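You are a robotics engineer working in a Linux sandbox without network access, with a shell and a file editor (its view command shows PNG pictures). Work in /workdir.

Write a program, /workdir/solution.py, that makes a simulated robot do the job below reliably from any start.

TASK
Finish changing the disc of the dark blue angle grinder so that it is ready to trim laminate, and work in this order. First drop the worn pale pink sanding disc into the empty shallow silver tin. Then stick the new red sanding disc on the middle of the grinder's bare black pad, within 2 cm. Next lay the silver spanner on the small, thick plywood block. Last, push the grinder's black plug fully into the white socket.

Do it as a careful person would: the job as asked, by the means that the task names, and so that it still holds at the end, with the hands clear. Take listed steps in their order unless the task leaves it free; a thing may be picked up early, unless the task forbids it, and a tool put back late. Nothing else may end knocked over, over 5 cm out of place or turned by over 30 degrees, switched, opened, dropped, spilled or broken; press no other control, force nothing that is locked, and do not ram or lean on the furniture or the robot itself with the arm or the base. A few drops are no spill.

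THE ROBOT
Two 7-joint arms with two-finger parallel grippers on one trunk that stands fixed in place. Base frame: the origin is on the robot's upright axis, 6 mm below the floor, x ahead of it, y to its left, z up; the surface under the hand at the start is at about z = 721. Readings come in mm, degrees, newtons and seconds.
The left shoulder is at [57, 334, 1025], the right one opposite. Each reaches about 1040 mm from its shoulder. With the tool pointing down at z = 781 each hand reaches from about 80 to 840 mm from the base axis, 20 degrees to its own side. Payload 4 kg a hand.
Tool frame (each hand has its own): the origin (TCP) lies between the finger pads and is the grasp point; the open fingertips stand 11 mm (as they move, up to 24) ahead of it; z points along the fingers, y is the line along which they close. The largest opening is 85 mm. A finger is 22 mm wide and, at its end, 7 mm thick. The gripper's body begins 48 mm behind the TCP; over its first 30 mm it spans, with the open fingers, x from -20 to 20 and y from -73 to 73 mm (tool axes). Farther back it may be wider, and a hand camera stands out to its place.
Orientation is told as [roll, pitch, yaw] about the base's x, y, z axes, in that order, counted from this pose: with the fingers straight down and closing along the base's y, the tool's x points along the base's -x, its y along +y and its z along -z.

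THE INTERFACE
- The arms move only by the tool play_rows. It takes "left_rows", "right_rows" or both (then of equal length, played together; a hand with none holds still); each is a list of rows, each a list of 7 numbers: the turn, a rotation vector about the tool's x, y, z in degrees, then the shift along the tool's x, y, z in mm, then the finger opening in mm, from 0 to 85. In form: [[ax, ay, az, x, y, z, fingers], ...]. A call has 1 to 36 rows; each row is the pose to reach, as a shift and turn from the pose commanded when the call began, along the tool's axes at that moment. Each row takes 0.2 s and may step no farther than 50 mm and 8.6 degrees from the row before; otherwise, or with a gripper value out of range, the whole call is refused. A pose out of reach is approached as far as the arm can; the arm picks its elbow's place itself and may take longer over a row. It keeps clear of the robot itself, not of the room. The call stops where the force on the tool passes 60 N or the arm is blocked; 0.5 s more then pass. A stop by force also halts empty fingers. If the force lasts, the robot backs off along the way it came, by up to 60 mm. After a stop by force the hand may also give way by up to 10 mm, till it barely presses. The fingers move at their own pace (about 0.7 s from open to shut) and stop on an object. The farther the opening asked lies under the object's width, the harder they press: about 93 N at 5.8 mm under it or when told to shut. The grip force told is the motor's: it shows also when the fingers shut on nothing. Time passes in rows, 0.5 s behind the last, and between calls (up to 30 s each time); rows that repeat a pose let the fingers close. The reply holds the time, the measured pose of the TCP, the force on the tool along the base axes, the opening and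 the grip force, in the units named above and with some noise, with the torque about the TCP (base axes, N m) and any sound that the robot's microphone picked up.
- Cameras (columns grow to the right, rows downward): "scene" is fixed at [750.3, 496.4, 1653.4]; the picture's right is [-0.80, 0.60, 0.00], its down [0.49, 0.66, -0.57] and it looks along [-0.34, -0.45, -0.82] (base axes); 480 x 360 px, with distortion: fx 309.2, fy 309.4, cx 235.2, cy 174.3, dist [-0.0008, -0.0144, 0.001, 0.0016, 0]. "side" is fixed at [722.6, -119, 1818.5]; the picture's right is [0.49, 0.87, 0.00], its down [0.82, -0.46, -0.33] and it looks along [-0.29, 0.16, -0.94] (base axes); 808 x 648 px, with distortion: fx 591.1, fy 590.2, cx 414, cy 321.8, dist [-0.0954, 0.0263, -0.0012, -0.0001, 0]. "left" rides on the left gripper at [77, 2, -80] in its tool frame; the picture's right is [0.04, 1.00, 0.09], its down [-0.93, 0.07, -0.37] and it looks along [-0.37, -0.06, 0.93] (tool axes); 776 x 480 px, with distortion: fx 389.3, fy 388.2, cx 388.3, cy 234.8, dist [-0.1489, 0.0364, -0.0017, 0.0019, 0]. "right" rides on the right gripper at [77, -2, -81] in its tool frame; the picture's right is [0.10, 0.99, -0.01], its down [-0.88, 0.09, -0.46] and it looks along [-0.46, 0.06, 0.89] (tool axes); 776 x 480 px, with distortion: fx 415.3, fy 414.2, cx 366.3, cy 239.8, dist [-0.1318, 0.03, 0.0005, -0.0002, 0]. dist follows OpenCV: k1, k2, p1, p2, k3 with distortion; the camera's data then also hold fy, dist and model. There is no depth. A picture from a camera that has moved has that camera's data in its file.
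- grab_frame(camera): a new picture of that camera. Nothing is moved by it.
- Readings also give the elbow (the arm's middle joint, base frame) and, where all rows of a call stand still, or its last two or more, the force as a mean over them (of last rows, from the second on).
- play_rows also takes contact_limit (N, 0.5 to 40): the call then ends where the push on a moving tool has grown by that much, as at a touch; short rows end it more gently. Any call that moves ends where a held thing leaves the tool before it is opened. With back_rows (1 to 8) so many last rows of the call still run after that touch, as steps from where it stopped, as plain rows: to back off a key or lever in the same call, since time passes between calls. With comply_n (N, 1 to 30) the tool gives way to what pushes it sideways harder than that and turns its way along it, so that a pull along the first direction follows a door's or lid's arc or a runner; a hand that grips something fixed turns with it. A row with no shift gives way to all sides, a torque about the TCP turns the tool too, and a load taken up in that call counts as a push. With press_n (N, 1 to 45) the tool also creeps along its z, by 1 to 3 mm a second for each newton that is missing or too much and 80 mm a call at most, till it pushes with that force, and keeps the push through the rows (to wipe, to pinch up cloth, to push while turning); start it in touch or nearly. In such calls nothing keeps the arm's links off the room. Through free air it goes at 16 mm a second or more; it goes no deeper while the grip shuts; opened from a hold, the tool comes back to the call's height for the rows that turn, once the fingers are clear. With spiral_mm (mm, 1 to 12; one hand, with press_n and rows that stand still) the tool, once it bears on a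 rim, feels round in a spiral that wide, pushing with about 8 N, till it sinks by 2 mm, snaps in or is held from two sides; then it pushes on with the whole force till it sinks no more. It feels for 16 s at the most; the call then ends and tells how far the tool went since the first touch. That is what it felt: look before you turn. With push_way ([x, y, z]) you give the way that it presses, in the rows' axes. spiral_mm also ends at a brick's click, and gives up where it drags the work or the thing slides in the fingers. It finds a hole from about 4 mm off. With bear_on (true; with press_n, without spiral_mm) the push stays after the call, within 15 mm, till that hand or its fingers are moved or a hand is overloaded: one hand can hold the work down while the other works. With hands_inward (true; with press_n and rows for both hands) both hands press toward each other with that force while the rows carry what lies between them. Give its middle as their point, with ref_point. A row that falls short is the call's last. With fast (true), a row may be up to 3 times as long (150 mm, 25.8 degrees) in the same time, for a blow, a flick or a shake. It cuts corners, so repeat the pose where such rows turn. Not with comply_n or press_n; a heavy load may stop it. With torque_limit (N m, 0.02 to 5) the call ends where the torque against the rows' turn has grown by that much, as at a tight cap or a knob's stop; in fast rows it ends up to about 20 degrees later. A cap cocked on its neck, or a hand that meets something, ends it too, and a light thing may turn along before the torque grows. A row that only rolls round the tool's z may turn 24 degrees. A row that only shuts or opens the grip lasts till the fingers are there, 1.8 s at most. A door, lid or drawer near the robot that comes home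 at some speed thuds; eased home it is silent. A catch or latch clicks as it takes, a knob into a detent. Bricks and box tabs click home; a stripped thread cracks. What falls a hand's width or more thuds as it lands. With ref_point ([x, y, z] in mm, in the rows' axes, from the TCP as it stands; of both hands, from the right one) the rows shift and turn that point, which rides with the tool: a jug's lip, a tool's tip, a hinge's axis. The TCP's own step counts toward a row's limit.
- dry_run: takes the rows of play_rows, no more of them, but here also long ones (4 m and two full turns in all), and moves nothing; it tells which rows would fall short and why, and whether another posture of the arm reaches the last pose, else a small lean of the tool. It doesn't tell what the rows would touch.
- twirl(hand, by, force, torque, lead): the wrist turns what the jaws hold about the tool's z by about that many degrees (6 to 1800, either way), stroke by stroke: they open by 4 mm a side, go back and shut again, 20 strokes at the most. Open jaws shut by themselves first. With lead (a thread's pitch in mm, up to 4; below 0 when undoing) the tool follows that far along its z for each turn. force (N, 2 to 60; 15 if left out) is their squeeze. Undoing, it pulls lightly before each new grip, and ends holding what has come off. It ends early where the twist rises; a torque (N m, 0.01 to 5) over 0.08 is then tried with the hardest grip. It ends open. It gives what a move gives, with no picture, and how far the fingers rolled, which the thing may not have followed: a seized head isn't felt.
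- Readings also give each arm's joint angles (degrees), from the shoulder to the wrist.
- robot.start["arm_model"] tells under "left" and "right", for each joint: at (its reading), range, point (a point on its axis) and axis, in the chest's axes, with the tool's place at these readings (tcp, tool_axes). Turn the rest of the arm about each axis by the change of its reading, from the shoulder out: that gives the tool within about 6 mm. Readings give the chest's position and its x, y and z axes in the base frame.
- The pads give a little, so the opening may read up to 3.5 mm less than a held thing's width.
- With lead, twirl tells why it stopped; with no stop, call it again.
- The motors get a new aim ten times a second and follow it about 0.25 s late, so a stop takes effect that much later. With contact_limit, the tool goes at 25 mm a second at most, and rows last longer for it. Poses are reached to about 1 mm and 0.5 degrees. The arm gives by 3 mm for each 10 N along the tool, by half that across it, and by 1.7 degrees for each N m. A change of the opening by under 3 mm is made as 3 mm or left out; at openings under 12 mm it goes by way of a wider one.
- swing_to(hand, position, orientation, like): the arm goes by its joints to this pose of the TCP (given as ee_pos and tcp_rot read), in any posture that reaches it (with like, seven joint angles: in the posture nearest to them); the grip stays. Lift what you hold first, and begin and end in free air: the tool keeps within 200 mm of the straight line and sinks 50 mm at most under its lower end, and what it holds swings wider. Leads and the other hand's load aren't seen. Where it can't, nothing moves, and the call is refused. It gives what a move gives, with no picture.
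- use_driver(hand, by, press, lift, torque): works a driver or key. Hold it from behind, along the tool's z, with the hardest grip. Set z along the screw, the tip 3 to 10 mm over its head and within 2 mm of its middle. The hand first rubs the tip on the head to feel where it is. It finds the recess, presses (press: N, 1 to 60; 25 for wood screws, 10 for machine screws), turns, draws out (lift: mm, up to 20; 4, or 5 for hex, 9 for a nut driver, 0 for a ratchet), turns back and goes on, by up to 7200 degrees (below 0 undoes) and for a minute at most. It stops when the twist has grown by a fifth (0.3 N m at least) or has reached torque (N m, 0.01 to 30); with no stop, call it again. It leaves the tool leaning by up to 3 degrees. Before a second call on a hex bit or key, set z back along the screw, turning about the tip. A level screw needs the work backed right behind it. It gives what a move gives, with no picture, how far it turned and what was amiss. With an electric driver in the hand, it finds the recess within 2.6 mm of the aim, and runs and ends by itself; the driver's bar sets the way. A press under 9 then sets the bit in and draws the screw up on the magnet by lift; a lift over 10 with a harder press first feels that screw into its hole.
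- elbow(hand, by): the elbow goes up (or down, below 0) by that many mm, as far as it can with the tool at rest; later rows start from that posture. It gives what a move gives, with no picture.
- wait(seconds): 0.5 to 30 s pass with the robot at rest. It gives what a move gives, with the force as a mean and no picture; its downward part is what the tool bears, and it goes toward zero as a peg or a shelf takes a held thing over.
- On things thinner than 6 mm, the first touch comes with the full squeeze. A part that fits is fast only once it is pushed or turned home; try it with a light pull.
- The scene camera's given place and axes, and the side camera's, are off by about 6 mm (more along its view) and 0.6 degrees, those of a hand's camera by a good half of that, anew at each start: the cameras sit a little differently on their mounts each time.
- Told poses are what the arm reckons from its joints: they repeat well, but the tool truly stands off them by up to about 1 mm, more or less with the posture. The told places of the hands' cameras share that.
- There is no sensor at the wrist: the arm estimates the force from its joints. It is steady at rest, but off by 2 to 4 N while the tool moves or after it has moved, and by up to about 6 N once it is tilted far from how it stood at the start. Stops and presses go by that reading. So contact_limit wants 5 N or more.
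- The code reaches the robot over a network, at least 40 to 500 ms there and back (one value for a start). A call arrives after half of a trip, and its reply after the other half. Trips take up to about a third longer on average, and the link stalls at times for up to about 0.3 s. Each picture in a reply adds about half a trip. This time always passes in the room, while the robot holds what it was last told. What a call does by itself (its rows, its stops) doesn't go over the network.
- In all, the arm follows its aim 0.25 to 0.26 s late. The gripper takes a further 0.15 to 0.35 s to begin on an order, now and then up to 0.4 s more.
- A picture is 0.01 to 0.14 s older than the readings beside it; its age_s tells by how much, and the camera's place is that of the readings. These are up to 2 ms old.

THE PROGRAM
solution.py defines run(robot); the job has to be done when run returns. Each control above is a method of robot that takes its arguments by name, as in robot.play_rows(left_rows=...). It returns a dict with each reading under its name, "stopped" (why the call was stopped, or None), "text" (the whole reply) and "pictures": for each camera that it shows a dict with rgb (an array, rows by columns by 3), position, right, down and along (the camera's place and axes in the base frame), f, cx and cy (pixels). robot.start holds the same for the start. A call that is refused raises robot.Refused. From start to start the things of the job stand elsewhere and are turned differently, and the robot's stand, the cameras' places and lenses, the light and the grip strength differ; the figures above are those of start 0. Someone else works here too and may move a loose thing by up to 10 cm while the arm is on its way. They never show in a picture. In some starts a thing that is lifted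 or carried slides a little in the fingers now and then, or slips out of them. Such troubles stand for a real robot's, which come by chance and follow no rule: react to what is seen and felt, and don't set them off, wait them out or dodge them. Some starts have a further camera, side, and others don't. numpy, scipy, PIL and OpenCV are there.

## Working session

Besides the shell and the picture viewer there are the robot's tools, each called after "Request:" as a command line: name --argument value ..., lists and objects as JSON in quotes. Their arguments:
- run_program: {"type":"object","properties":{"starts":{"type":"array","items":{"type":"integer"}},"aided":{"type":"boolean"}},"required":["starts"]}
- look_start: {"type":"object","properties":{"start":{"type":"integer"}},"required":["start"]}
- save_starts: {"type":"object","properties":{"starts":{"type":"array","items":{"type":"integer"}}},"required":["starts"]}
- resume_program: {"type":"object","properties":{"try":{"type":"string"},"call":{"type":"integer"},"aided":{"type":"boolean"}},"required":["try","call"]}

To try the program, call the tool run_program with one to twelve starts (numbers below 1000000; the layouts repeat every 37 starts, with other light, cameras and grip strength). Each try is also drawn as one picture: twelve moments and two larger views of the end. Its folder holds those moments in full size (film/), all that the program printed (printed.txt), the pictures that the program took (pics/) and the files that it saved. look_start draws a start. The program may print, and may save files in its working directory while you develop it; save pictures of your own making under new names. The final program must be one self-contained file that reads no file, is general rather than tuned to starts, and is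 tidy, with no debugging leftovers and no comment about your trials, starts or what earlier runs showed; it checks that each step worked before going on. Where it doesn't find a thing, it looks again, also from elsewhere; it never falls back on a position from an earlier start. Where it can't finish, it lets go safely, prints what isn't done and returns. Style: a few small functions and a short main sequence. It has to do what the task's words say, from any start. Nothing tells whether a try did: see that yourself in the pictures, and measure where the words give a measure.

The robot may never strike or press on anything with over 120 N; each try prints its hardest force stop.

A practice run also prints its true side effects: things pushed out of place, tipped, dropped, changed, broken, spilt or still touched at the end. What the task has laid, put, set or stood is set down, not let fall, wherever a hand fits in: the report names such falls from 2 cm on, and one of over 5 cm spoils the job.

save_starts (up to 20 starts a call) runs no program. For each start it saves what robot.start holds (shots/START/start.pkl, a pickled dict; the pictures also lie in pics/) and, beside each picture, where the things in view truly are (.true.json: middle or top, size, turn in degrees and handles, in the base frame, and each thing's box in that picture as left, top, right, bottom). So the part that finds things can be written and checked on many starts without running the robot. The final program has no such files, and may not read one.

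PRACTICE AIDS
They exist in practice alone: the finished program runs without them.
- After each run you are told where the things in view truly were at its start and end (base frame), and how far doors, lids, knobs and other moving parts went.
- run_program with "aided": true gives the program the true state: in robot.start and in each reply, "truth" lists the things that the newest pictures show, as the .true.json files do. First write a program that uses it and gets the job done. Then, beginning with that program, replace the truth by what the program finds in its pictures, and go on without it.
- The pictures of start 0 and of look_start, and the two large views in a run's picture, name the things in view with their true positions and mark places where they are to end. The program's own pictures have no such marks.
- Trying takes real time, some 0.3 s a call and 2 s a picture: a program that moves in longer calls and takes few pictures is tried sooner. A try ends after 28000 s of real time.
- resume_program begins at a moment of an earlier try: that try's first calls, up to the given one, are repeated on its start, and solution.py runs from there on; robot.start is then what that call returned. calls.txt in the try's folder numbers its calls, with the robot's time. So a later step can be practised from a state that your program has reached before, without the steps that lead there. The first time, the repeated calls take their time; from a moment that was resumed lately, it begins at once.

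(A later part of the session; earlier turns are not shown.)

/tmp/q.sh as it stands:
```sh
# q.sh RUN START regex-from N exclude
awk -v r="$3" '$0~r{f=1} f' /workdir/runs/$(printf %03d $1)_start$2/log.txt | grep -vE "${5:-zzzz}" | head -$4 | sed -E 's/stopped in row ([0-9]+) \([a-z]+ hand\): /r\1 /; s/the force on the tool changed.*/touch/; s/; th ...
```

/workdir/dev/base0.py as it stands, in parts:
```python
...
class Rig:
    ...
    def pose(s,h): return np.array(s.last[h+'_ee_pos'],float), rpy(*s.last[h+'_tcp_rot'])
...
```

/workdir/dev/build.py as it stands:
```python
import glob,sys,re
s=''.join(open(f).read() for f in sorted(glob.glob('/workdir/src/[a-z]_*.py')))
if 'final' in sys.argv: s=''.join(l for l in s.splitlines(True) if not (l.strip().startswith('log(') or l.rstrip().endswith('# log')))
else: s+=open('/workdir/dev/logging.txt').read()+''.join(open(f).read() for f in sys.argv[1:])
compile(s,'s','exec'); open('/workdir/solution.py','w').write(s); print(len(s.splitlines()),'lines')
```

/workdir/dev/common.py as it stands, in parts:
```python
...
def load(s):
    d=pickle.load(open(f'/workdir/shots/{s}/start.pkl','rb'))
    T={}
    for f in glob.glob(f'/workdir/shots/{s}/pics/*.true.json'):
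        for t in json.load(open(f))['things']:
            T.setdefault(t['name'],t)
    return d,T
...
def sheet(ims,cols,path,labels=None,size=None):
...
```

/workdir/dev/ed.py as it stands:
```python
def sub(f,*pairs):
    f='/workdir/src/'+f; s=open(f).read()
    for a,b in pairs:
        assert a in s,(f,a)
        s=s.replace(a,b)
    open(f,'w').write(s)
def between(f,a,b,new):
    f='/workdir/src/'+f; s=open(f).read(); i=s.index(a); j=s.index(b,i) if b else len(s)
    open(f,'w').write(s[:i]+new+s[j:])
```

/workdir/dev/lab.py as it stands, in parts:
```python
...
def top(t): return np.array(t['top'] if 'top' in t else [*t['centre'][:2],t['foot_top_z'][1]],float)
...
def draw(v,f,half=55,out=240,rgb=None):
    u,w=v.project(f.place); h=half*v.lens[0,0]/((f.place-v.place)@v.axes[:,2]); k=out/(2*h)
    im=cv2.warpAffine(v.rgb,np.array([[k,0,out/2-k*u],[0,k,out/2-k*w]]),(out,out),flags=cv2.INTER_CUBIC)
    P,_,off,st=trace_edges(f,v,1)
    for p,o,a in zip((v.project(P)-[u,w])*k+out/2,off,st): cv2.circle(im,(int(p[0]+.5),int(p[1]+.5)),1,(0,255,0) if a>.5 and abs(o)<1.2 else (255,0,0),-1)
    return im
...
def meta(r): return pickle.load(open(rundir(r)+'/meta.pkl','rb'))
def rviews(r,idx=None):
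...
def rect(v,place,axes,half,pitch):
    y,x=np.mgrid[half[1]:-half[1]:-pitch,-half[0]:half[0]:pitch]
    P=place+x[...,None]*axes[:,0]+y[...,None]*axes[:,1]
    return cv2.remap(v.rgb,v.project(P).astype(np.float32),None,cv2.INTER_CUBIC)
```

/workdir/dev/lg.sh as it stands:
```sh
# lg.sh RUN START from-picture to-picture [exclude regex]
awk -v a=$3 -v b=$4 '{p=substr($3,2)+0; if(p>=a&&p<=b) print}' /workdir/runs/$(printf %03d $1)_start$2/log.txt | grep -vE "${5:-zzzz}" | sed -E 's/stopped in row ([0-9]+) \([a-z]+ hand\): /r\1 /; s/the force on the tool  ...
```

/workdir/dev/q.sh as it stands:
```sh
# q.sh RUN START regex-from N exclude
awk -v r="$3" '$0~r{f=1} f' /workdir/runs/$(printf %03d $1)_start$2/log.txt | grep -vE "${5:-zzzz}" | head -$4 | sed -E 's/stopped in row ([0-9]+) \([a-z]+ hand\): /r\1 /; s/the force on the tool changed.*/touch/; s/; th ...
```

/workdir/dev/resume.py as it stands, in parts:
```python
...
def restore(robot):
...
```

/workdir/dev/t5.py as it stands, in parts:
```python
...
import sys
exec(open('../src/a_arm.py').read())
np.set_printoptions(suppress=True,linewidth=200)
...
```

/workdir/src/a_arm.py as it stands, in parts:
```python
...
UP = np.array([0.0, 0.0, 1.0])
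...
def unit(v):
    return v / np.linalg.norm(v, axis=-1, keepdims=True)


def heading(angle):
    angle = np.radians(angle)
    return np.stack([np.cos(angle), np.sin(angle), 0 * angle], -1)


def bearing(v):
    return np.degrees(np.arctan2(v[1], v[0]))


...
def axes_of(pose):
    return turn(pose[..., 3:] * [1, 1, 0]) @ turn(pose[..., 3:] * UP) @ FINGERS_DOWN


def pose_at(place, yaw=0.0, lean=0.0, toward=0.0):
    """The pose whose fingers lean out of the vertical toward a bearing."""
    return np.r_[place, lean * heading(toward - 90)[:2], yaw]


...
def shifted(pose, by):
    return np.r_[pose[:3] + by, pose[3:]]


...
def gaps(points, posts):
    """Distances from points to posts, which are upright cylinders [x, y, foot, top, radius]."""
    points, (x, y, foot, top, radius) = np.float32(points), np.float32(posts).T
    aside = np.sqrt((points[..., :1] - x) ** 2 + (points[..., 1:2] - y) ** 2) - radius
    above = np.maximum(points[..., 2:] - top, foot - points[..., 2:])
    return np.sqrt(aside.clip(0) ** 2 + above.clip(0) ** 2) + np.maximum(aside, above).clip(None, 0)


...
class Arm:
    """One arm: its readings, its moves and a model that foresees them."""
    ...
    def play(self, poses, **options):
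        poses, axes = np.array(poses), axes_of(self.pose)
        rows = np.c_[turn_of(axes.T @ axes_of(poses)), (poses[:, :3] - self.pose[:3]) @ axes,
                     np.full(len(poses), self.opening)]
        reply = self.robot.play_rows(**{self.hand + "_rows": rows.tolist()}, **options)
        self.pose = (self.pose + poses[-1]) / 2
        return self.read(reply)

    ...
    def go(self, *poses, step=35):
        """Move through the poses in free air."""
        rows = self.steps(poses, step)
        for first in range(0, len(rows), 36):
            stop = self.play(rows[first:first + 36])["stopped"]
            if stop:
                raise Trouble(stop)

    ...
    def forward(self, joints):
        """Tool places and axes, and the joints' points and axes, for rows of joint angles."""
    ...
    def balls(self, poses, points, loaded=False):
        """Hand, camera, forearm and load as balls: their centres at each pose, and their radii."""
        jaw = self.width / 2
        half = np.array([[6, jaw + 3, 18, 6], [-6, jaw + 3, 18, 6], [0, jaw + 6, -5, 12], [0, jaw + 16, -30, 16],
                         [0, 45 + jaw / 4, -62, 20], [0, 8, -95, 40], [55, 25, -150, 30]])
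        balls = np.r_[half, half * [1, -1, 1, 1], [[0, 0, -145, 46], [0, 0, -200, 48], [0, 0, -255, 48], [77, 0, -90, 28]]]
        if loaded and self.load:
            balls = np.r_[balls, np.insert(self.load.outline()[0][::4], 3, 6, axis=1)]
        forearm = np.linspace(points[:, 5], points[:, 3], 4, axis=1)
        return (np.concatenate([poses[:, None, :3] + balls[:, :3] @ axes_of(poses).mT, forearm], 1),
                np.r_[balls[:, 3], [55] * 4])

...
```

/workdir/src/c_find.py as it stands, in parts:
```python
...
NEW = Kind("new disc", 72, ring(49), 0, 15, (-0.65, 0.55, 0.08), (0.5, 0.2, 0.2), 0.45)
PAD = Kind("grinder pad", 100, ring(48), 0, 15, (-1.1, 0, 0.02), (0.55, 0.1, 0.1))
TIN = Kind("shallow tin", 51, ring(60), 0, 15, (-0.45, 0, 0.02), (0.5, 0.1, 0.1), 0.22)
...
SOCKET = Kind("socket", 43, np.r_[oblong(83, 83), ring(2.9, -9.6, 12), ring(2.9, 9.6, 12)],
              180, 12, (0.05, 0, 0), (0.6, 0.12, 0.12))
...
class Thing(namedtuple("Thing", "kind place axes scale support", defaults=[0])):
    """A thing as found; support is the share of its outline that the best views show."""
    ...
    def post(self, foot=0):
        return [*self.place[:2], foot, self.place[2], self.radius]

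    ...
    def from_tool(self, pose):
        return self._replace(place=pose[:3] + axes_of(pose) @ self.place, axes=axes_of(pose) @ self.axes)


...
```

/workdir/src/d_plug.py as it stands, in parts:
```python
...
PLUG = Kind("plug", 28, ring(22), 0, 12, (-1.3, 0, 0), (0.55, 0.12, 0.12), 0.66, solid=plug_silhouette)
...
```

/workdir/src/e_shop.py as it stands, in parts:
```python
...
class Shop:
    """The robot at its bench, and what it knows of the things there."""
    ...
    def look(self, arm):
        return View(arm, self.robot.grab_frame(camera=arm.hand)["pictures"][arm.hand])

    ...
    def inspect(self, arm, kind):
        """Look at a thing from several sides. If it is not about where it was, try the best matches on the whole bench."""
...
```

```bash
cd /workdir/dev; for d in ../runs/029_* ../runs/023_*; do echo -n "${d##*start} "; grep -A8 "truth grinder plug.*tilt" $d/log.txt | grep -E "truth grinder plug|spiral \[|press \[|in socket" | head -5 | sed -E 's/.*yaw [-0-9.]+ //; s/^ *[0-9]+ c[0-9]+ p[0-9]+ //; s/\] \[.*/]/; s/ +/ /g' | tr '\n' ' '; echo; done; grep -h -B1 "spiral \[" ../runs/029_*/log.txt | grep -o "stopped in.*" | cut -c30-110 | sort | uniq -c; python3 - <<'E'
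from lab import *
ims=[]
V=rviews('29_76',[9,10,15,16,17,63]); t=Thing(SOCKET,*V[-1].pic['things']['socket']); print(bearing(t.axes[:,0]))
ims+=[draw(v,t,70,255) for v in V]
V=rviews('29_75',[47,48,49,50,51,52]); t=Thing(PLUG,*V[-2].pic['things']['plug']); print(V[0].truth['grinder plug'])
ims+=[draw(v,t,50,255) for v in V[:5]]
a=V[-1].pic['arms']['right']; ims.append(draw(V[-1],Thing(PLUG,*a[2]).from_tool(a[0]),50,255))
sheet(ims,6,'/tmp/a.png')
E
```

```text
40 tilt 6 spiral [-1. 0.1 24.9] press [-1.9 -0.4 16.9] tilt 0 in socket [-0.3 0.1 15.1] 
74 tilt 1 spiral [ 0.3 1.1 13.2] press [ 0.2 1.1 13.2] tilt 0 in socket [-0.2 0.6 13.6] 
75 tilt 8 spiral [ 2.7 -0.9 27.5] press [ 2.7 -0.9 27.5] tilt 90 tilt 10 
76 tilt 1 spiral [-6.5 0.2 30.3] press [-6.5 0.2 30.3] tilt 5 in socket [ 64.2 223.6 -9.6] 
78 tilt 1 spiral [ 1. 0.2 17.2] press [ 0.6 0.2 12.1] tilt 0 in socket [ 0. 0.5 12.3] 
80 tilt 1 spiral [ 0.9 0.2 17.9] press [ 0.6 -0.2 13.1] tilt 1 in socket [ 0.3 0. 12.9] 
81 tilt 1 spiral [ 0.6 -0.1 17.4] press [ 0.4 0.2 11.7] tilt 0 in socket [ 0.1 0.3 12.3] 
82 tilt 1 spiral [-0.3 0. 15.3] press [-0.5 0. 14.7] tilt 0 in socket [-0.4 0.2 14.7] 
84 tilt 2 spiral [-0.4 1.5 24.4] press [ 0.2 0.3 14. ] tilt 1 in socket [ 0.5 0.3 15.2] 
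86 tilt 0 spiral [ 0.7 -0.2 19.1] press [ 0.6 -0.7 13.2] tilt 0 in socket [ 0.5 -0.1 12.4] 
87 tilt 1 spiral [ 0.1 0.3 16.2] press [ 0.2 0.3 16.2] tilt 0 in socket [-0.2 0.3 15.5] 
88 tilt 1 spiral [-0.5 0. 12.4] press [-0.3 -0.1 12.1] tilt 0 in socket [-0.1 0. 12.2] 
40 
42 tilt 1 spiral [ 1.1 -0.4 19.3] press [ 1. -0.8 14.6] tilt 1 in socket [ 0.4 -0.1 14.9] 
48 tilt 1 spiral [ 1.1 1.4 21.7] press [ 1. 1.2 16.5] tilt 0 in socket [-0.1 0.6 16.9] 
59 tilt 1 spiral [ 0.6 0.1 22.6] press [ 0.2 -0.3 17.1] tilt 0 in socket [ 0.1 0. 15.6] 
60 tilt 4 spiral [ 0.8 -0.1 15.5] press [ 0.6 -0.7 13.3] tilt 0 in socket [ 0.3 -0.1 11.8] 
67 tilt 2 spiral [ 0.1 0.8 22.5] press [ 1.7 0.5 10.1] tilt 0 in socket [ 0.7 0.4 15.5] 
      1  it sank and bears again, or is held from two sides; the commanded pose is now th
     10 : it sank and bears again, or is held from two sides; the commanded pose is now t
4.942355994291216
{'name': 'grinder plug', 'centre': [438.0, -158.0, 730.0], 'size': [34.0, 38.0, 40.0], 'yaw': 142.0, 'tilt': 10, 'foot_top_z': [707.0, 753.0]}
```

View /tmp/a.png

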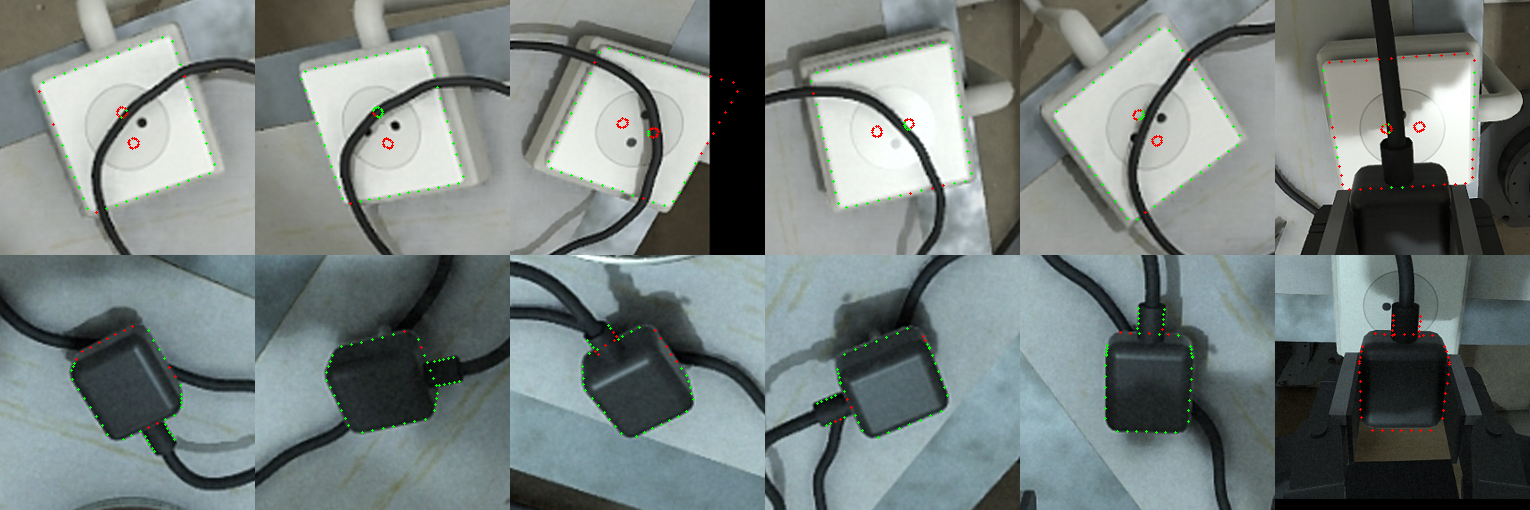

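```bash
cd /workdir/dev; for d in ../runs/029_*; do echo -n "${d##*start} "; grep -E "on pad|pressed|find new disc 3" $d/log.txt | tail -n +3 | sed -E 's/^ *[0-9]+ c[0-9]+ p[0-9]+ //; s/find new disc 3/f/; s/(\.[0-9])[0-9]+/\1/g; s/\] .*/]/; s/ +/ /g' | tr '\n' ' ' | cut -c1-330; echo; done; sh q.sh 29 40 "left arm has no free way" 60 "choose|find" | head -36
```

```text
40 f [747.4 401.8 902.1] on pad [-0.7 0.5 -0.7] pressed [ 8.9 0.8 -19.6 0.0 -2.8 0.1 ] 

74 f [614.5 420.8 817.4] on pad [-2.6 -1.6 3.1] pressed [ 9.2 1.0 -21.0 0.4 -1.3 0.0] 

75 f [716.8 344.8 805.4] on pad [-1.3 1.5 4.8] pressed [ 9.1 0.1 -21.7 -0.5 -1.8 -0.0] 

76 f [674.3 328.2 800.9] on pad [12.7 -6.3 3.2] f [674.2 329.5 800.3] f [674. 329.3 800.1] f [673.9 328.8 800.1] pressed [ 11.1 -3.8 -23.8 -0.8 -2.1 0.0] 

78 f [717.7 323.3 795.6] on pad [ 2.5 -2.4 1.4] pressed [ 8.7 0.3 -21.7 0.1 -1.8 -0.1] 

80 f [760. 286.9 821.1] on pad [ 9.6 -0.4 2.5] f [759.8 286.2 820.3] f [759.6 286.6 820.5] f [759.7 286.5 820.1] pressed [ 9.4 -0.9 -20.6 -0.1 -2.2 -0.0] 

81 f [676.5 329.3 797.1] on pad [ 8.7 -2.9 2.7] f [670.4 331.3 796.9] pressed [ 9.1 0.9 -23.9 0.5 -2.0 -0.2] 

82 f [729.9 443.3 871. ] on pad [-1.8 0.5 3.8] pressed [ 8.9 0.1 -23.2 0.2 -2.3 -0.3] 

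84 f [657.8 360.4 816.6] on pad [-0.6 -1.9 3.8] pressed [ 9.5 -0.2 -23.4 -0.3 -1.8 0.2] 

86 f [655.6 373.7 817.9] on pad [-8.6 3.5 3.2] f [659.5 372.1 818.2] pressed [ 8.9 0.8 -21.5 0.1 -1.4 0.1] 

87 f [727.2 460.3 914.9] on pad [-2.3 -0.8 1.4] pressed [ 8.9 0.4 -20.2 0.3 -2.5 -0.3] 

88 f [660.7 390.2 825.7] on pad [ 4.1 -1.1 3.8] pressed [ 9.5 1.0 -22.8 -0.2 -1.5 -0.1] 

 302 c137 p41 TROUBLE spanner the left arm has no free way there
 316 c142 p41 truth new coarse disc [570.0, 77.0, 878.0] -> [746.0, 401.0, 905.0] yaw 93.0 tilt 0
 316 c142 p41 truth spanner [819.0, 72.0, 802.0] -> [817.0, 66.0, 802.0] yaw -96.0 tilt 1
 349 c151 p45 stayed spanner [-2.3 -1.7] 0.37
 390 c163 p49 stayed spanner [-0.3 -1.5] 0.44
 400 c165 p49  right [812.1 49.2 835.9 46.4 -11.9 -95.1] w 48.3 F [0.3, 0.4, 1.5] r9 touch
 400 c165 p49 land True -11.0
 400 c165 p49 TROUBLE spanner the fingers did not land where they should
 444 c179 p53 stayed spanner [-0.9 -0.6] 0.32
 485 c191 p57 stayed spanner [-0.6 -4.9] 0.38
 496 c193 p57  right [812.6 53.5 834.3 46.4 -12.3 -95 ] w 48.3 F [0.5, 0.6, 1.6] r9 touch
 496 c193 p57 land True -9.7
 500 c196 p57  right [812.4 53.9 832.4 46.4 -12.2 -95.1] w 22.3 F [-0.1, 1.2, 0.9] r6 touch
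 502 c197 p57 grasp [812.4 53.6 832.8 47 -12 -95.2] w 0.0
 502 c197 p57 TROUBLE spanner the fingers missed the spanner
 526 c205 p58 truth used sanding disc [800.0, -107.0, 803.0] -> [800.0, -110.0, 803.0] yaw 97.0 tilt 0
 526 c205 p58 truth shallow tin [796.0, -111.0, 825.0] -> [796.0, -114.0, 825.0] yaw -95.0 tilt 0
 548 c211 p61 stayed spanner [-1.6 -4 ] 0.4
 590 c223 p65 stayed spanner [-0.8 -2.3] 0.38
 600 c225 p65  right [811.9 51 834.1 46.5 -11.7 -94.6] w 48.3 F [-0.8, 1.6, 0.8] r9 touch
 600 c225 p65 land True -9.2
 604 c228 p65  right [812.4 50.1 832.9 46.5 -11.9 -94.7] w 22.3 F [-0.9, 2.5, -0.1] r6 touch
 606 c229 p65 grasp [812.4 50 832.6 46.6 -11.9 -94.7] w 0.0
 606 c229 p65 TROUBLE spanner the fingers missed the spanner
 630 c237 p66 truth shallow tin [796.0, -114.0, 825.0] -> [796.0, -117.0, 825.0] yaw -95.0 tilt 0
 652 c243 p69 stayed spanner [-1.6 -1.4] 0.4
 693 c255 p73 stayed spanner [-2.3 -2.9] 0.37
 704 c257 p73  right [812.9 50.8 823.5 47.2 -13 -96.5] w 48.3 F [0.7, 0.4, 0.2] r14 touch
 704 c257 p73 land True 1.5
 708 c260 p73  right [813.1 51.1 823.7 47.2 -13.4 -96.3] w 22.1 F [0.7, 0.0, 0.3] r5 touch
 710 c261 p73 grasp [812.9 51.3 823.6 46.7 -13.2 -96.3] w 14.5
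 720 c264 p73 truth used sanding disc [800.0, -112.0, 803.0] -> [798.0, -122.0, 803.0] yaw 95.0 tilt 0
 720 c264 p73 truth shallow tin [796.0, -117.0, 825.0] -> [795.0, -129.0, 825.0] yaw -96.0 tilt 0
 720 c264 p73 truth spanner [817.0, 66.0, 802.0] -> [507.0, 192.0, 910.0] yaw 171.0 tilt 1
 720 c264 p73 load [509 191.9 909.6] w 14.5
 720 c264 p74 stayed plywood block [-0.7 -0.2] 0.24
```

```bash
cd /workdir/dev; for s in 76 80 81; do grep -E -A4 "on pad \[ *[0-9]{1,2}\.[0-9]? +-?[0-9]{1,2}\.[0-9]? " ../runs/029_start$s/log.txt | cut -c1-140| head -4; done; python3 - <<'E'
from lab import *
class R: start=load(0)[0]
a=Arm(R,'right'); a.width=48
p=np.array([812.1,49.2,835.9,46.4,-11.9,-95.1]); S=meta('29_40')[48]; t=S['truth']['shallow tin']; print(t, Thing(TIN,*S['things']['shallow tin']).post())
rim=top(t)+t['size'][0]/2*heading(np.arange(0,181,20)); print(((rim-p[:3])@axes_of(p)).round().tolist())
c,r=a.balls(p[None],a.forward(a.joints[None])[2]); print((gaps(c,[Thing(TIN,*S['things']['shallow tin']).post(798)])[0,:,0]-r).round())
E
```

```text
  245 c119 p41 on pad [12.7 -6.3  3.2]
  248 c120 p41 choose left [736. 298. 880.   0.  -0. 244.] cost 3 gap 19 (15) play 26
  258 c123 p41    . left [720.4 305.  820.8   0.   -0.4 243.5] w 0.0 F [1.0, -1.7, -0.9]  stopped in row 13 (left hand): the force on the to
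  262 c125 p41 choose left [692. 314. 986.  -6.  -8. 140.] cost 18 gap 21 (18) play 41
  218 c104 p35 on pad [ 9.6 -0.4  2.5]
  220 c105 p35 choose left [822. 284. 901.  -1. -20. 268.] cost 57 gap 20 (15) play 34
  233 c109 p35    . left [812.8 284.7 842.9  -1.  -20.4 267.5] w 0.0 F [1.7, 0.9, 0.5]  stopped in row 8 (left hand): the force on the tool 
  237 c111 p35 choose left [ 782.  279. 1006.   -3.   -9.  160.] cost 50 gap 22 (18) play 5
  279 c107 p35 on pad [ 8.7 -2.9  2.7]
  282 c108 p35 choose left [743. 313. 878. -11.   4. 252.] cost 41 gap 9 (15) play 14
  296 c113 p35 choose left [ 720.  314. 1059.   -3.   -9.  160.] cost 56 gap 21 (18) play 28
  303 c115 p35    truth new coarse disc [678.0, 329.0, 797.0] -> [671.0, 332.0, 797.0] yaw 145.0 tilt 0
{'name': 'shallow tin', 'centre': [796.0, -109.0, 825.0], 'size': [136.0, 133.0, 54.0], 'yaw': -94.0, 'tilt': 0, 'foot_top_z': [798.0, 852.0]} [np.float64(796.6526342611784), np.float64(-108.22851954676523), 0, np.float64(849.594735541132), np.float64(65.50578895655762)]
[[-96.0, 75.0, -115.0], [-80.0, 68.0, -99.0], [-66.0, 53.0, -86.0], [-56.0, 33.0, -79.0], [-50.0, 11.0, -77.0], [-51.0, -13.0, -82.0], [-56.0, -33.0, -91.0], [-67.0, -49.0, -106.0], [-81.0, -58.0, -123.0], [-97.0, -59.0, -140.0]]
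[105.  97.  78.  59.  43.  16. 102. 107.  99.  81.  63.  47.  15.  98.  38.  72. 109. 102. 585. 650. 724. 804.]
```

```bash
cd /workdir/dev; cat > /tmp/body.txt <<'E'

def run(robot):
    shop=restore(robot); arm=shop.right; arm.opening=48
    def show(r,t): print(t,arm.pose.round(1),r['right_ft_force'],r['right_ft_torque'],r['right_elbow'],r['right_joint angles'])
    show(arm.play([arm.pose]*3),0)
    for i in range(3): show(arm.play([shifted(arm.pose,-3*UP)]*3),i)
    robot.grab_frame(camera='scene')
    a=shop.left; a.go(pose_at([500,250,1140],-30,10)); shop.look(a)
E
python3 resume.py 29_40 48 /tmp/body.txt
```

```text
1232 lines
```

Request:
resume_program --try "029_start40" --call 165

```text
start 40: the program ran to its end; ended at 409 s after 7 calls; force stops 0; side effects: thinner dish is still touched; picture: runs/030_start40/film.png
truly, at the start (base frame, mm): used sanding disc middle [591.0, -128.0, 923.0], turned 93.0 degrees; shallow tin middle [796.0, -109.0, 825.0], turned -94.0 degrees; new coarse disc middle [570.0, 77.0, 878.0], turned 93.0 degrees; grinder pad face top [747.0, 400.0, 904.0], turned 93.0 degrees; spanner middle [819.0, 72.0, 802.0], turned -96.0 degrees; plywood block middle [508.0, 190.0, 807.0], turned -176.0 degrees; grinder plug middle [524.0, -239.0, 821.0], turned 36.0 degrees; socket middle [459.0, -459.0, 832.0], turned 93.0 degrees; glue spreader middle [695.0, 175.0, 1098.0], turned 164.0 degrees; wood stain tin middle [614.0, -121.0, 860.0], turned 93.0 degrees; cut-off glue bottle middle [695.0, 175.0, 948.0], turned 139.0 degrees; grinder cord middle [455.0, 258.0, 806.0]; small wax polish tin middle [570.0, 77.0, 838.0], turned 93.0 degrees; claw hammer middle [643.0, -449.0, 814.0], turned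 100.0 degrees; grinder switch middle [646.0, 358.0, 830.0], slid to 0.0 (shut 0.0, open 12.0); angle grinder middle [620.0, 393.0, 836.0], turned 3.0 degrees
truly, at the end (base frame, mm): 
truly, parts that move: grinder switch slides from 0 (shut) to 12 (open) mm: 0 at the start, 0 to 0 on the way, 0 at the end; grinder pad turns from 0 (shut) to 360 (open) degrees: 0 at the start, 0 to 0.5 on the way, 0.5 at the end
0 [812.1  48.9 835.4  46.3 -12.  -95.1] [0.0, 1.0, 2.1] [-0.28, -0.01, -0.01] [478.0, -317.9, 1075.1] [2.8, 83.9, -62.3, 27.5, 20.1, 55.4, 73.9]
0 [810.8  49.1 835.1  46.3 -12.1 -95.2] [1.2, 0.6, 4.6] [-0.46, 0.08, 0.13] [478.1, -321.1, 1075.9] [2.5, 83.8, -62.2, 28.5, 20.0, 54.7, 73.7]
1 [811.4  49.3 834.   46.  -12.2 -95.3] [-0.1, 0.1, 7.3] [-0.7, 0.17, 0.03] [477.9, -319.0, 1076.0] [2.7, 83.7, -61.8, 28.3, 20.2, 54.6, 73.4]
2 [811.5  48.7 832.7  45.7 -12.2 -95.3] [-0.3, 0.8, 9.6] [-0.96, 0.24, 0.02] [478.0, -318.0, 1077.0] [2.8, 83.7, -61.6, 28.2, 20.3, 54.6, 73.3]
```

```bash
cd /workdir/dev; python3 - <<'E'
from common import *
fs=sorted(glob.glob('/workdir/runs/030_start40/pics/*.png'))[-2:]; print(fs)
a,b=[cv2.imread(f)[:,:,::-1] for f in fs]
sheet([cv2.resize(a[190:310,180:374],(776,480),interpolation=cv2.INTER_CUBIC),b],2,'/tmp/a.png',None,(776,480))
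E
```

```text
['/workdir/runs/030_start40/pics/204_scene.png', '/workdir/runs/030_start40/pics/206_left.png']
```

View /tmp/a.png

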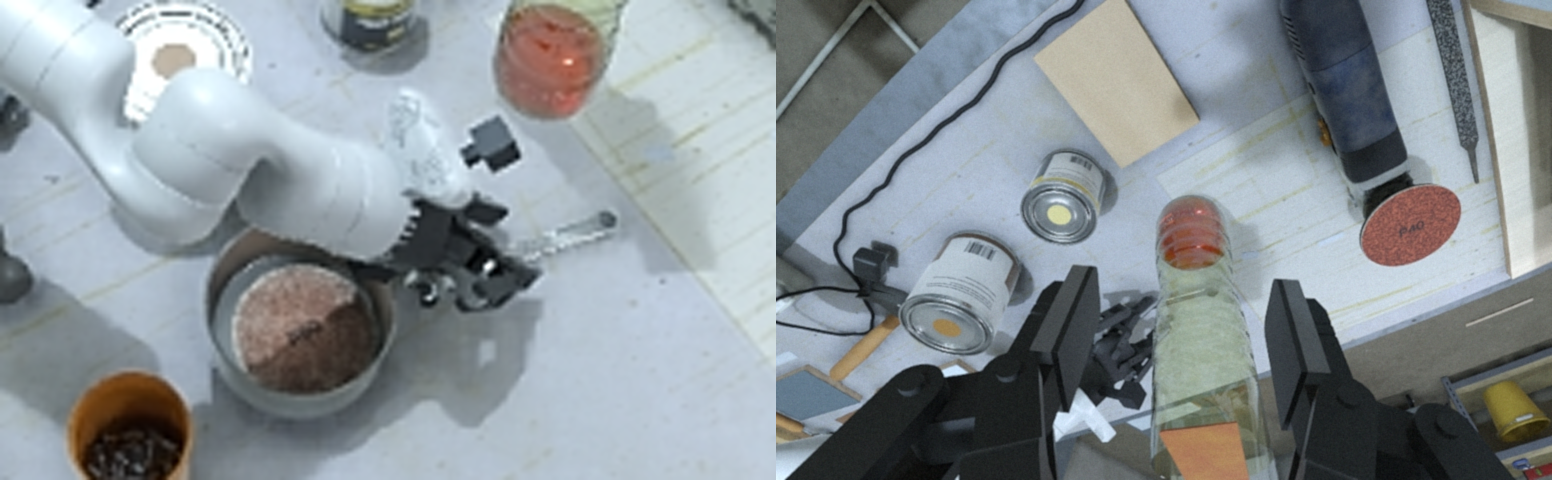

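```bash
cd /workdir/dev; cat > /tmp/body.txt <<'E'

def run(robot):
    shop=Shop(robot); L,R=shop.arms
    L.go(pose_at([450,200,1110],0)); L.go(pose_at([450,150,1110],-90+360,0)); L.go(pose_at([450,120,1200],270,62,270))
    for yaw in (0,-45,-90,-180,-270):
        R.go(pose_at([450,-130,1030],yaw)); shop.look(L)
E
python3 build.py /tmp/body.txt
```

```text
1216 lines
```

Request:
resume_program --try "029_start74" --call 1

```text
start 74: the program ran to its end; ended at 24 s after 13 calls; force stops 0; side effects: none; picture: runs/031_start74/film.png
truly, at the start (base frame, mm): used sanding disc middle [503.0, -62.0, 835.0], turned 97.0 degrees; shallow tin middle [728.0, -24.0, 746.0], turned -179.0 degrees; new coarse disc middle [473.0, 122.0, 788.0], turned 97.0 degrees; grinder pad face top [616.0, 422.0, 817.0], turned 97.0 degrees; spanner middle [671.0, 134.0, 725.0], turned -13.0 degrees; plywood block middle [378.0, 264.0, 729.0], turned -35.0 degrees; grinder plug middle [484.0, -459.0, 741.0], turned 147.0 degrees; socket middle [400.0, -367.0, 751.0], turned 97.0 degrees; glue spreader middle [553.0, 275.0, 986.0], turned 149.0 degrees; claw hammer middle [565.0, -349.0, 735.0], turned 104.0 degrees; cut-off glue bottle middle [553.0, 275.0, 853.0], turned 124.0 degrees; wood stain tin middle [522.0, -55.0, 778.0], turned 97.0 degrees; laminate chip middle [641.0, -248.0, 722.0], turned -122.0 degrees; amber screw tub middle [686.0, -180.0, 759.0], turned 71.0 degrees; small wax polish tin middle [473.0, 122.0, 754.0], turned 97.0 degrees; grinder cord middle [357.0, 254.0, 731.0]
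truly, at the end (base frame, mm): used sanding disc middle [503.0, -62.0, 835.0], turned 97.0 degrees; shallow tin middle [728.0, -24.0, 746.0], turned -179.0 degrees; new coarse disc middle [473.0, 122.0, 788.0], turned 97.0 degrees; grinder pad face top [616.0, 422.0, 817.0], turned 97.0 degrees; spanner middle [671.0, 134.0, 725.0], turned -13.0 degrees; plywood block middle [378.0, 264.0, 729.0], turned -35.0 degrees; grinder plug middle [484.0, -459.0, 741.0], turned 147.0 degrees; socket middle [400.0, -367.0, 751.0], turned 97.0 degrees; wood stain tin middle [522.0, -55.0, 778.0], turned 97.0 degrees; glue spreader middle [553.0, 275.0, 986.0], turned 149.0 degrees; claw hammer middle [565.0, -349.0, 735.0], turned 104.0 degrees; amber screw tub middle [686.0, -180.0, 759.0], turned 71.0 degrees; small wax polish tin middle [473.0, 122.0, 754.0], turned 97.0 degrees; laminate chip middle [641.0, -248.0, 722.0], turned -122.0 degrees; cut-off glue bottle middle [553.0, 275.0, 853.0], turned 124.0 degrees
```

```bash
cd /workdir/dev; cat > hand.py <<'E'
from lab import *
class R: start=load(0)[0]
a=Arm(R,'right'); ims=[]
for v in rviews('31_74',[0,2,3]):
    p=v.pic['arms']['right'][0]; c,r=a.balls(p[None],a.forward(v.pic['arms']['right'][4][None])[2])
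    o=p[:3]+110*UP; im=rect(v,o,np.array([[1,0,0],[0,0,1],[0,1,0]]).T,(130,140),.5).copy()
    for q,rad in zip(c[0,:-4],r): cv2.circle(im,(int(260+2*(q-o)[0]),int(280-2*(q-o)[2])),int(2*rad),(0,255,0),1)
    ims.append(im)
sheet(ims,3,'/tmp/a.png')
E
python3 hand.py
```

```text
(no output)
```

View /tmp/a.png

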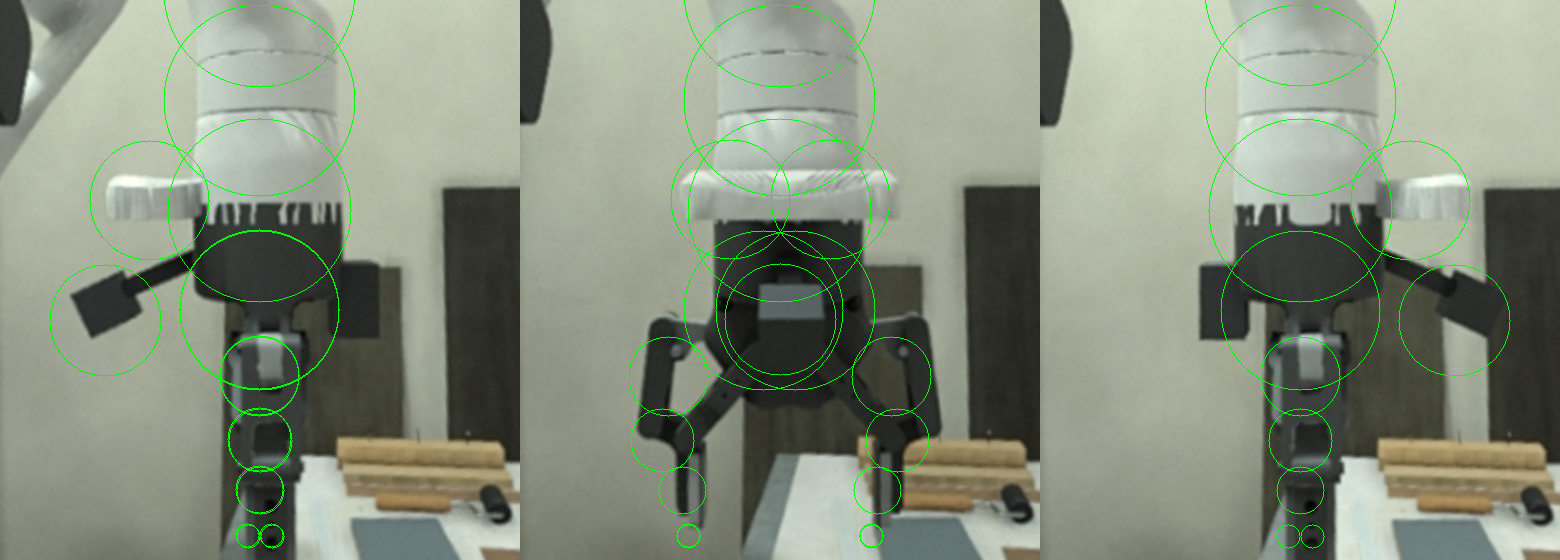

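```bash
cd /workdir/dev; for d in ../runs/029_* ../runs/023_*; do echo -n "${d##*start}: "; awk '/stayed grinder pad/{f=1} /pressed/{f=0} f' $d/log.txt | grep -E "click|on pad|  \. left" | sed -E 's/^ *[0-9]+ c([0-9]+) p[0-9]+ +\. left \[[^]]*\] w ([0-9.]+) F \[[^]]*\] ?([a-z]*) ?(stopped)?.*/c\1:w\2:\3:\4/; s/.*on pad//; s/ +/ /g' | tr '\n' ' '; echo; done; sh lg.sh 29 76 36 38 | tail -8
```

```text
40:  [-0.7 0.5 -0.7] c108:w0.0::stopped c110:w0.0:click: 
74:  [-2.6 -1.6 3.1] c107:w0.0::stopped c109:w0.0:click: 
75:  [-1.3 1.5 4.8] c109:w0.0::stopped c111:w0.0:click: 
76:  [12.7 -6.3 3.2] c123:w0.0::stopped c135:w0.0::stopped c147:w0.0::stopped c159:w0.0::stopped c161:w0.0:click: 
78:  [ 2.5 -2.4 1.4] c111:w0.0::stopped c113:w0.0:click: 
80:  [ 9.6 -0.4 2.5] c109:w0.0::stopped c122:w0.0::stopped c135:w0.0::stopped c147:w0.0::stopped c149:w0.0:click: 
81:  [ 8.7 -2.9 2.7] c124:w0.0::stopped c126:w0.0:click: 
82:  [-1.8 0.5 3.8] c108:w0.0::stopped c110:w0.0:click: 
84:  [-0.6 -1.9 3.8] c109:w0.0::stopped c111:w0.0:click: 
86:  [-8.6 3.5 3.2] c120:w0.0::stopped c122:w0.0:click: 
87:  [-2.3 -0.8 1.4] c109:w0.0::stopped c111:w0.0:click: 
88:  [ 4.1 -1.1 3.8] c109:w0.0::stopped c111:w0.0:click: 
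40:  [-9.5 -1. 4.4] c120:w0.0::stopped c122:w0.0:click: 
42:  [-2. 1.1 2.7] c107:w0.0::stopped c109:w0.0:click: 
48: c96:w13.7::stopped  [ 0.6 -3.6 5. ] c108:w0.0::stopped c110:w0.0:click: 
59:  [8. 2.3 3.1] c107:w0.0::stopped c119:w0.0::stopped c121:w0.0:click: 
60:  [ 4.8 -1.9 3.2] c109:w0.0::stopped c111:w0.0:click: 
67:  [ 3.3 -2.1 3.6] c108:w0.0::stopped c110:w0.0:click: 
 201 c97 p36 truth shallow tin [741.0, -133.0, 731.0] -> [780.0, -131.0, 731.0] yaw 175.0 tilt 0
 201 c97 p37 stayed new disc [-0.7 0.2] 0.99
 206 c100 p37 grasp [494 96 801.2 -71.1 -25.9 20.1] w 1.1
 213 c104 p37 grasp [494.3 96 801.8 -71.4 -26 19.7] w 1.1
 214 c105 p37 choose left [628 347 909 -22 -61 70] cost 41 gap 7 (7) play 11
 222 c107 p37 load [664.4 335 890.8] w 1.1
 222 c107 p38 stayed grinder pad [0 0.5] 0.66
 233 c113 p38 choose left [593 334 995 0 -5 0] cost 2 gap 60 (18) play 15
```

```bash
cd /workdir/dev; python3 - <<'E'
from ed import *
sub('a_arm.py',('[0, 45 + jaw / 4, -62, 20], [0, 8, -95, 40], [55, 25, -150, 30]])','[0, 45 + jaw / 4, -62 - jaw / 4, 20], [0, 8, -95, 40], [-40, 8, -97, 22], [55, 25, -150, 30]])'))
E
cat > /tmp/body.txt <<'E'

def run(robot):
    shop=restore(robot); arm=shop.left; arm.opening=0; p=arm.pose
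    w=unit((shop.things[PAD].place-p[:3])*[1,1,0])
    for d in (0,8,14,17,20,23,26):
        r=arm.play([shifted(p,d*w)]*4); print(d,(arm.pose[:3]-p[:3]).round(1),r['left_ft_force'],r['left_ft_torque'])
    shop.look(arm); arm.go(p,shifted(p,80*UP)); print(shop.inspect(arm,NEW).place)
E
python3 resume.py 29_76 40 /tmp/body.txt
```

```text
1231 lines
```

Request:
resume_program --try "029_start76" --call 122

```text
start 76: the program ran to its end; ended at 282 s after 16 calls; force stops 0; side effects: none; picture: runs/032_start76/film.png
truly, at the start (base frame, mm): used sanding disc middle [535.0, -134.0, 818.0], turned 95.0 degrees; shallow tin middle [741.0, -133.0, 731.0], turned 175.0 degrees; new coarse disc middle [512.0, 46.0, 776.0], turned 95.0 degrees; grinder pad face top [660.0, 334.0, 801.0], turned 95.0 degrees; spanner middle [718.0, 35.0, 711.0], turned -149.0 degrees; plywood block middle [437.0, 188.0, 715.0], turned -44.0 degrees; grinder plug middle [488.0, -203.0, 727.0], turned -20.0 degrees; socket middle [425.0, -427.0, 736.0], turned 95.0 degrees; glue spreader middle [652.0, 144.0, 963.0], turned 103.0 degrees; cut-off glue bottle middle [652.0, 144.0, 835.0], turned 78.0 degrees; grinder pad middle [660.0, 334.0, 795.0], turned to 0.0 degrees (shut 0.0, open 360.0); grinder switch middle [572.0, 295.0, 735.0], slid to 0.0 (shut 0.0, open 10.0); angle grinder middle [548.0, 325.0, 741.0], turned 5.0 degrees; small wax polish tin middle [512.0, 46.0, 741.0], turned 95.0 degrees; grinder cord middle [383.0, 215.0, 716.0]; wood stain tin middle [554.0, -127.0, 762.0], turned 95.0 degrees
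truly, at the end (base frame, mm): 
truly, parts that move: grinder pad turns from 0 (shut) to 360 (open) degrees: 0 at the start, -0.9 to 0 on the way, -0.9 at the end; grinder switch slides from 0 (shut) to 10 (open) mm: 0 at the start, 0 to 0 on the way, 0 at the end
0 [-0.1 -0.3  0.4] [-2.1, 0.6, 0.4] [-0.04, -0.29, 0.14]
8 [-7.1  4.2 -0.4] [-0.9, -0.2, 0.3] [0.1, -0.21, 0.14]
14 [-12.4   5.7   0.3] [-1.0, -0.2, -0.1] [0.06, -0.21, 0.0]
17 [-15.3   7.8   0. ] [-0.6, -0.4, 1.4] [0.17, -0.21, 0.13]
20 [-16.5   7.1   0. ] [2.3, -1.7, -0.5] [0.1, -0.27, 0.14]
23 [-19.4   9.1   3. ] [2.7, -3.1, 2.1] [0.22, -0.41, 0.12]
26 [-22.1  10.9   2.2] [4.8, -3.5, 4.0] [0.16, -0.42, 0.15]
[671.06690512 333.48136095 800.4406837 ]
```

```bash
cd /workdir/dev; cat > /tmp/body.txt <<'E'

def run(robot):
    shop=restore(robot); arm=shop.left; arm.opening=0; p=arm.pose
    w=unit((shop.things[PAD].place-p[:3])*[1,1,0]); p=shifted(p,-4*w-4*UP); p[5]-=90; arm.go(p)
    for d in (0,14,17,20,23,26):
        r=arm.play([shifted(p,d*w)]*4); print(d,(arm.pose[:3]-p[:3]).round(1),r['left_ft_force'],r['left_ft_torque'])
    shop.look(arm); arm.go(p,shifted(p,80*UP)); print(shop.inspect(arm,NEW).place)
E
python3 resume.py 29_76 40 /tmp/body.txt
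```

```text
1231 lines
```

Request:
resume_program --try "029_start76" --call 122

```text
start 76: the program ran to its end; ended at 280 s after 16 calls; force stops 0; side effects: none; picture: runs/033_start76/film.png
truly, at the start (base frame, mm): used sanding disc middle [535.0, -134.0, 818.0], turned 95.0 degrees; shallow tin middle [741.0, -133.0, 731.0], turned 175.0 degrees; new coarse disc middle [512.0, 46.0, 776.0], turned 95.0 degrees; grinder pad face top [660.0, 334.0, 801.0], turned 95.0 degrees; spanner middle [718.0, 35.0, 711.0], turned -149.0 degrees; plywood block middle [437.0, 188.0, 715.0], turned -44.0 degrees; grinder plug middle [488.0, -203.0, 727.0], turned -20.0 degrees; socket middle [425.0, -427.0, 736.0], turned 95.0 degrees; glue spreader middle [652.0, 144.0, 963.0], turned 103.0 degrees; cut-off glue bottle middle [652.0, 144.0, 835.0], turned 78.0 degrees; grinder pad middle [660.0, 334.0, 795.0], turned to 0.0 degrees (shut 0.0, open 360.0); grinder switch middle [572.0, 295.0, 735.0], slid to 0.0 (shut 0.0, open 10.0); angle grinder middle [548.0, 325.0, 741.0], turned 5.0 degrees; small wax polish tin middle [512.0, 46.0, 741.0], turned 95.0 degrees; grinder cord middle [383.0, 215.0, 716.0]; wood stain tin middle [554.0, -127.0, 762.0], turned 95.0 degrees
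truly, at the end (base frame, mm): 
truly, parts that move: grinder pad turns from 0 (shut) to 360 (open) degrees: 0 at the start, 0 to 0 on the way, 0 at the end; grinder switch slides from 0 (shut) to 10 (open) mm: 0 at the start, 0 to 0 on the way, 0 at the end
0 [ 0.1 -0.9 -0.8] [-0.1, 0.2, 1.5] [0.02, 0.05, 0.13]
14 [-13.3   6.7   0.4] [0.2, 0.1, 0.9] [0.09, -0.07, 0.13]
17 [-14.8   7.5   0.2] [-0.4, -0.8, 0.7] [0.25, -0.15, 0.15]
20 [-18.1   8.6  -0.2] [-0.7, -0.4, 0.5] [0.19, -0.2, 0.08]
23 [-20.3  10.5   0.5] [-1.4, 0.0, 0.3] [0.15, -0.28, 0.17]
26 [-23.   11.3  -0.4] [-1.7, -0.1, 1.3] [0.19, -0.22, 0.15]
[664.24321256 333.72984291 800.27032179]
```

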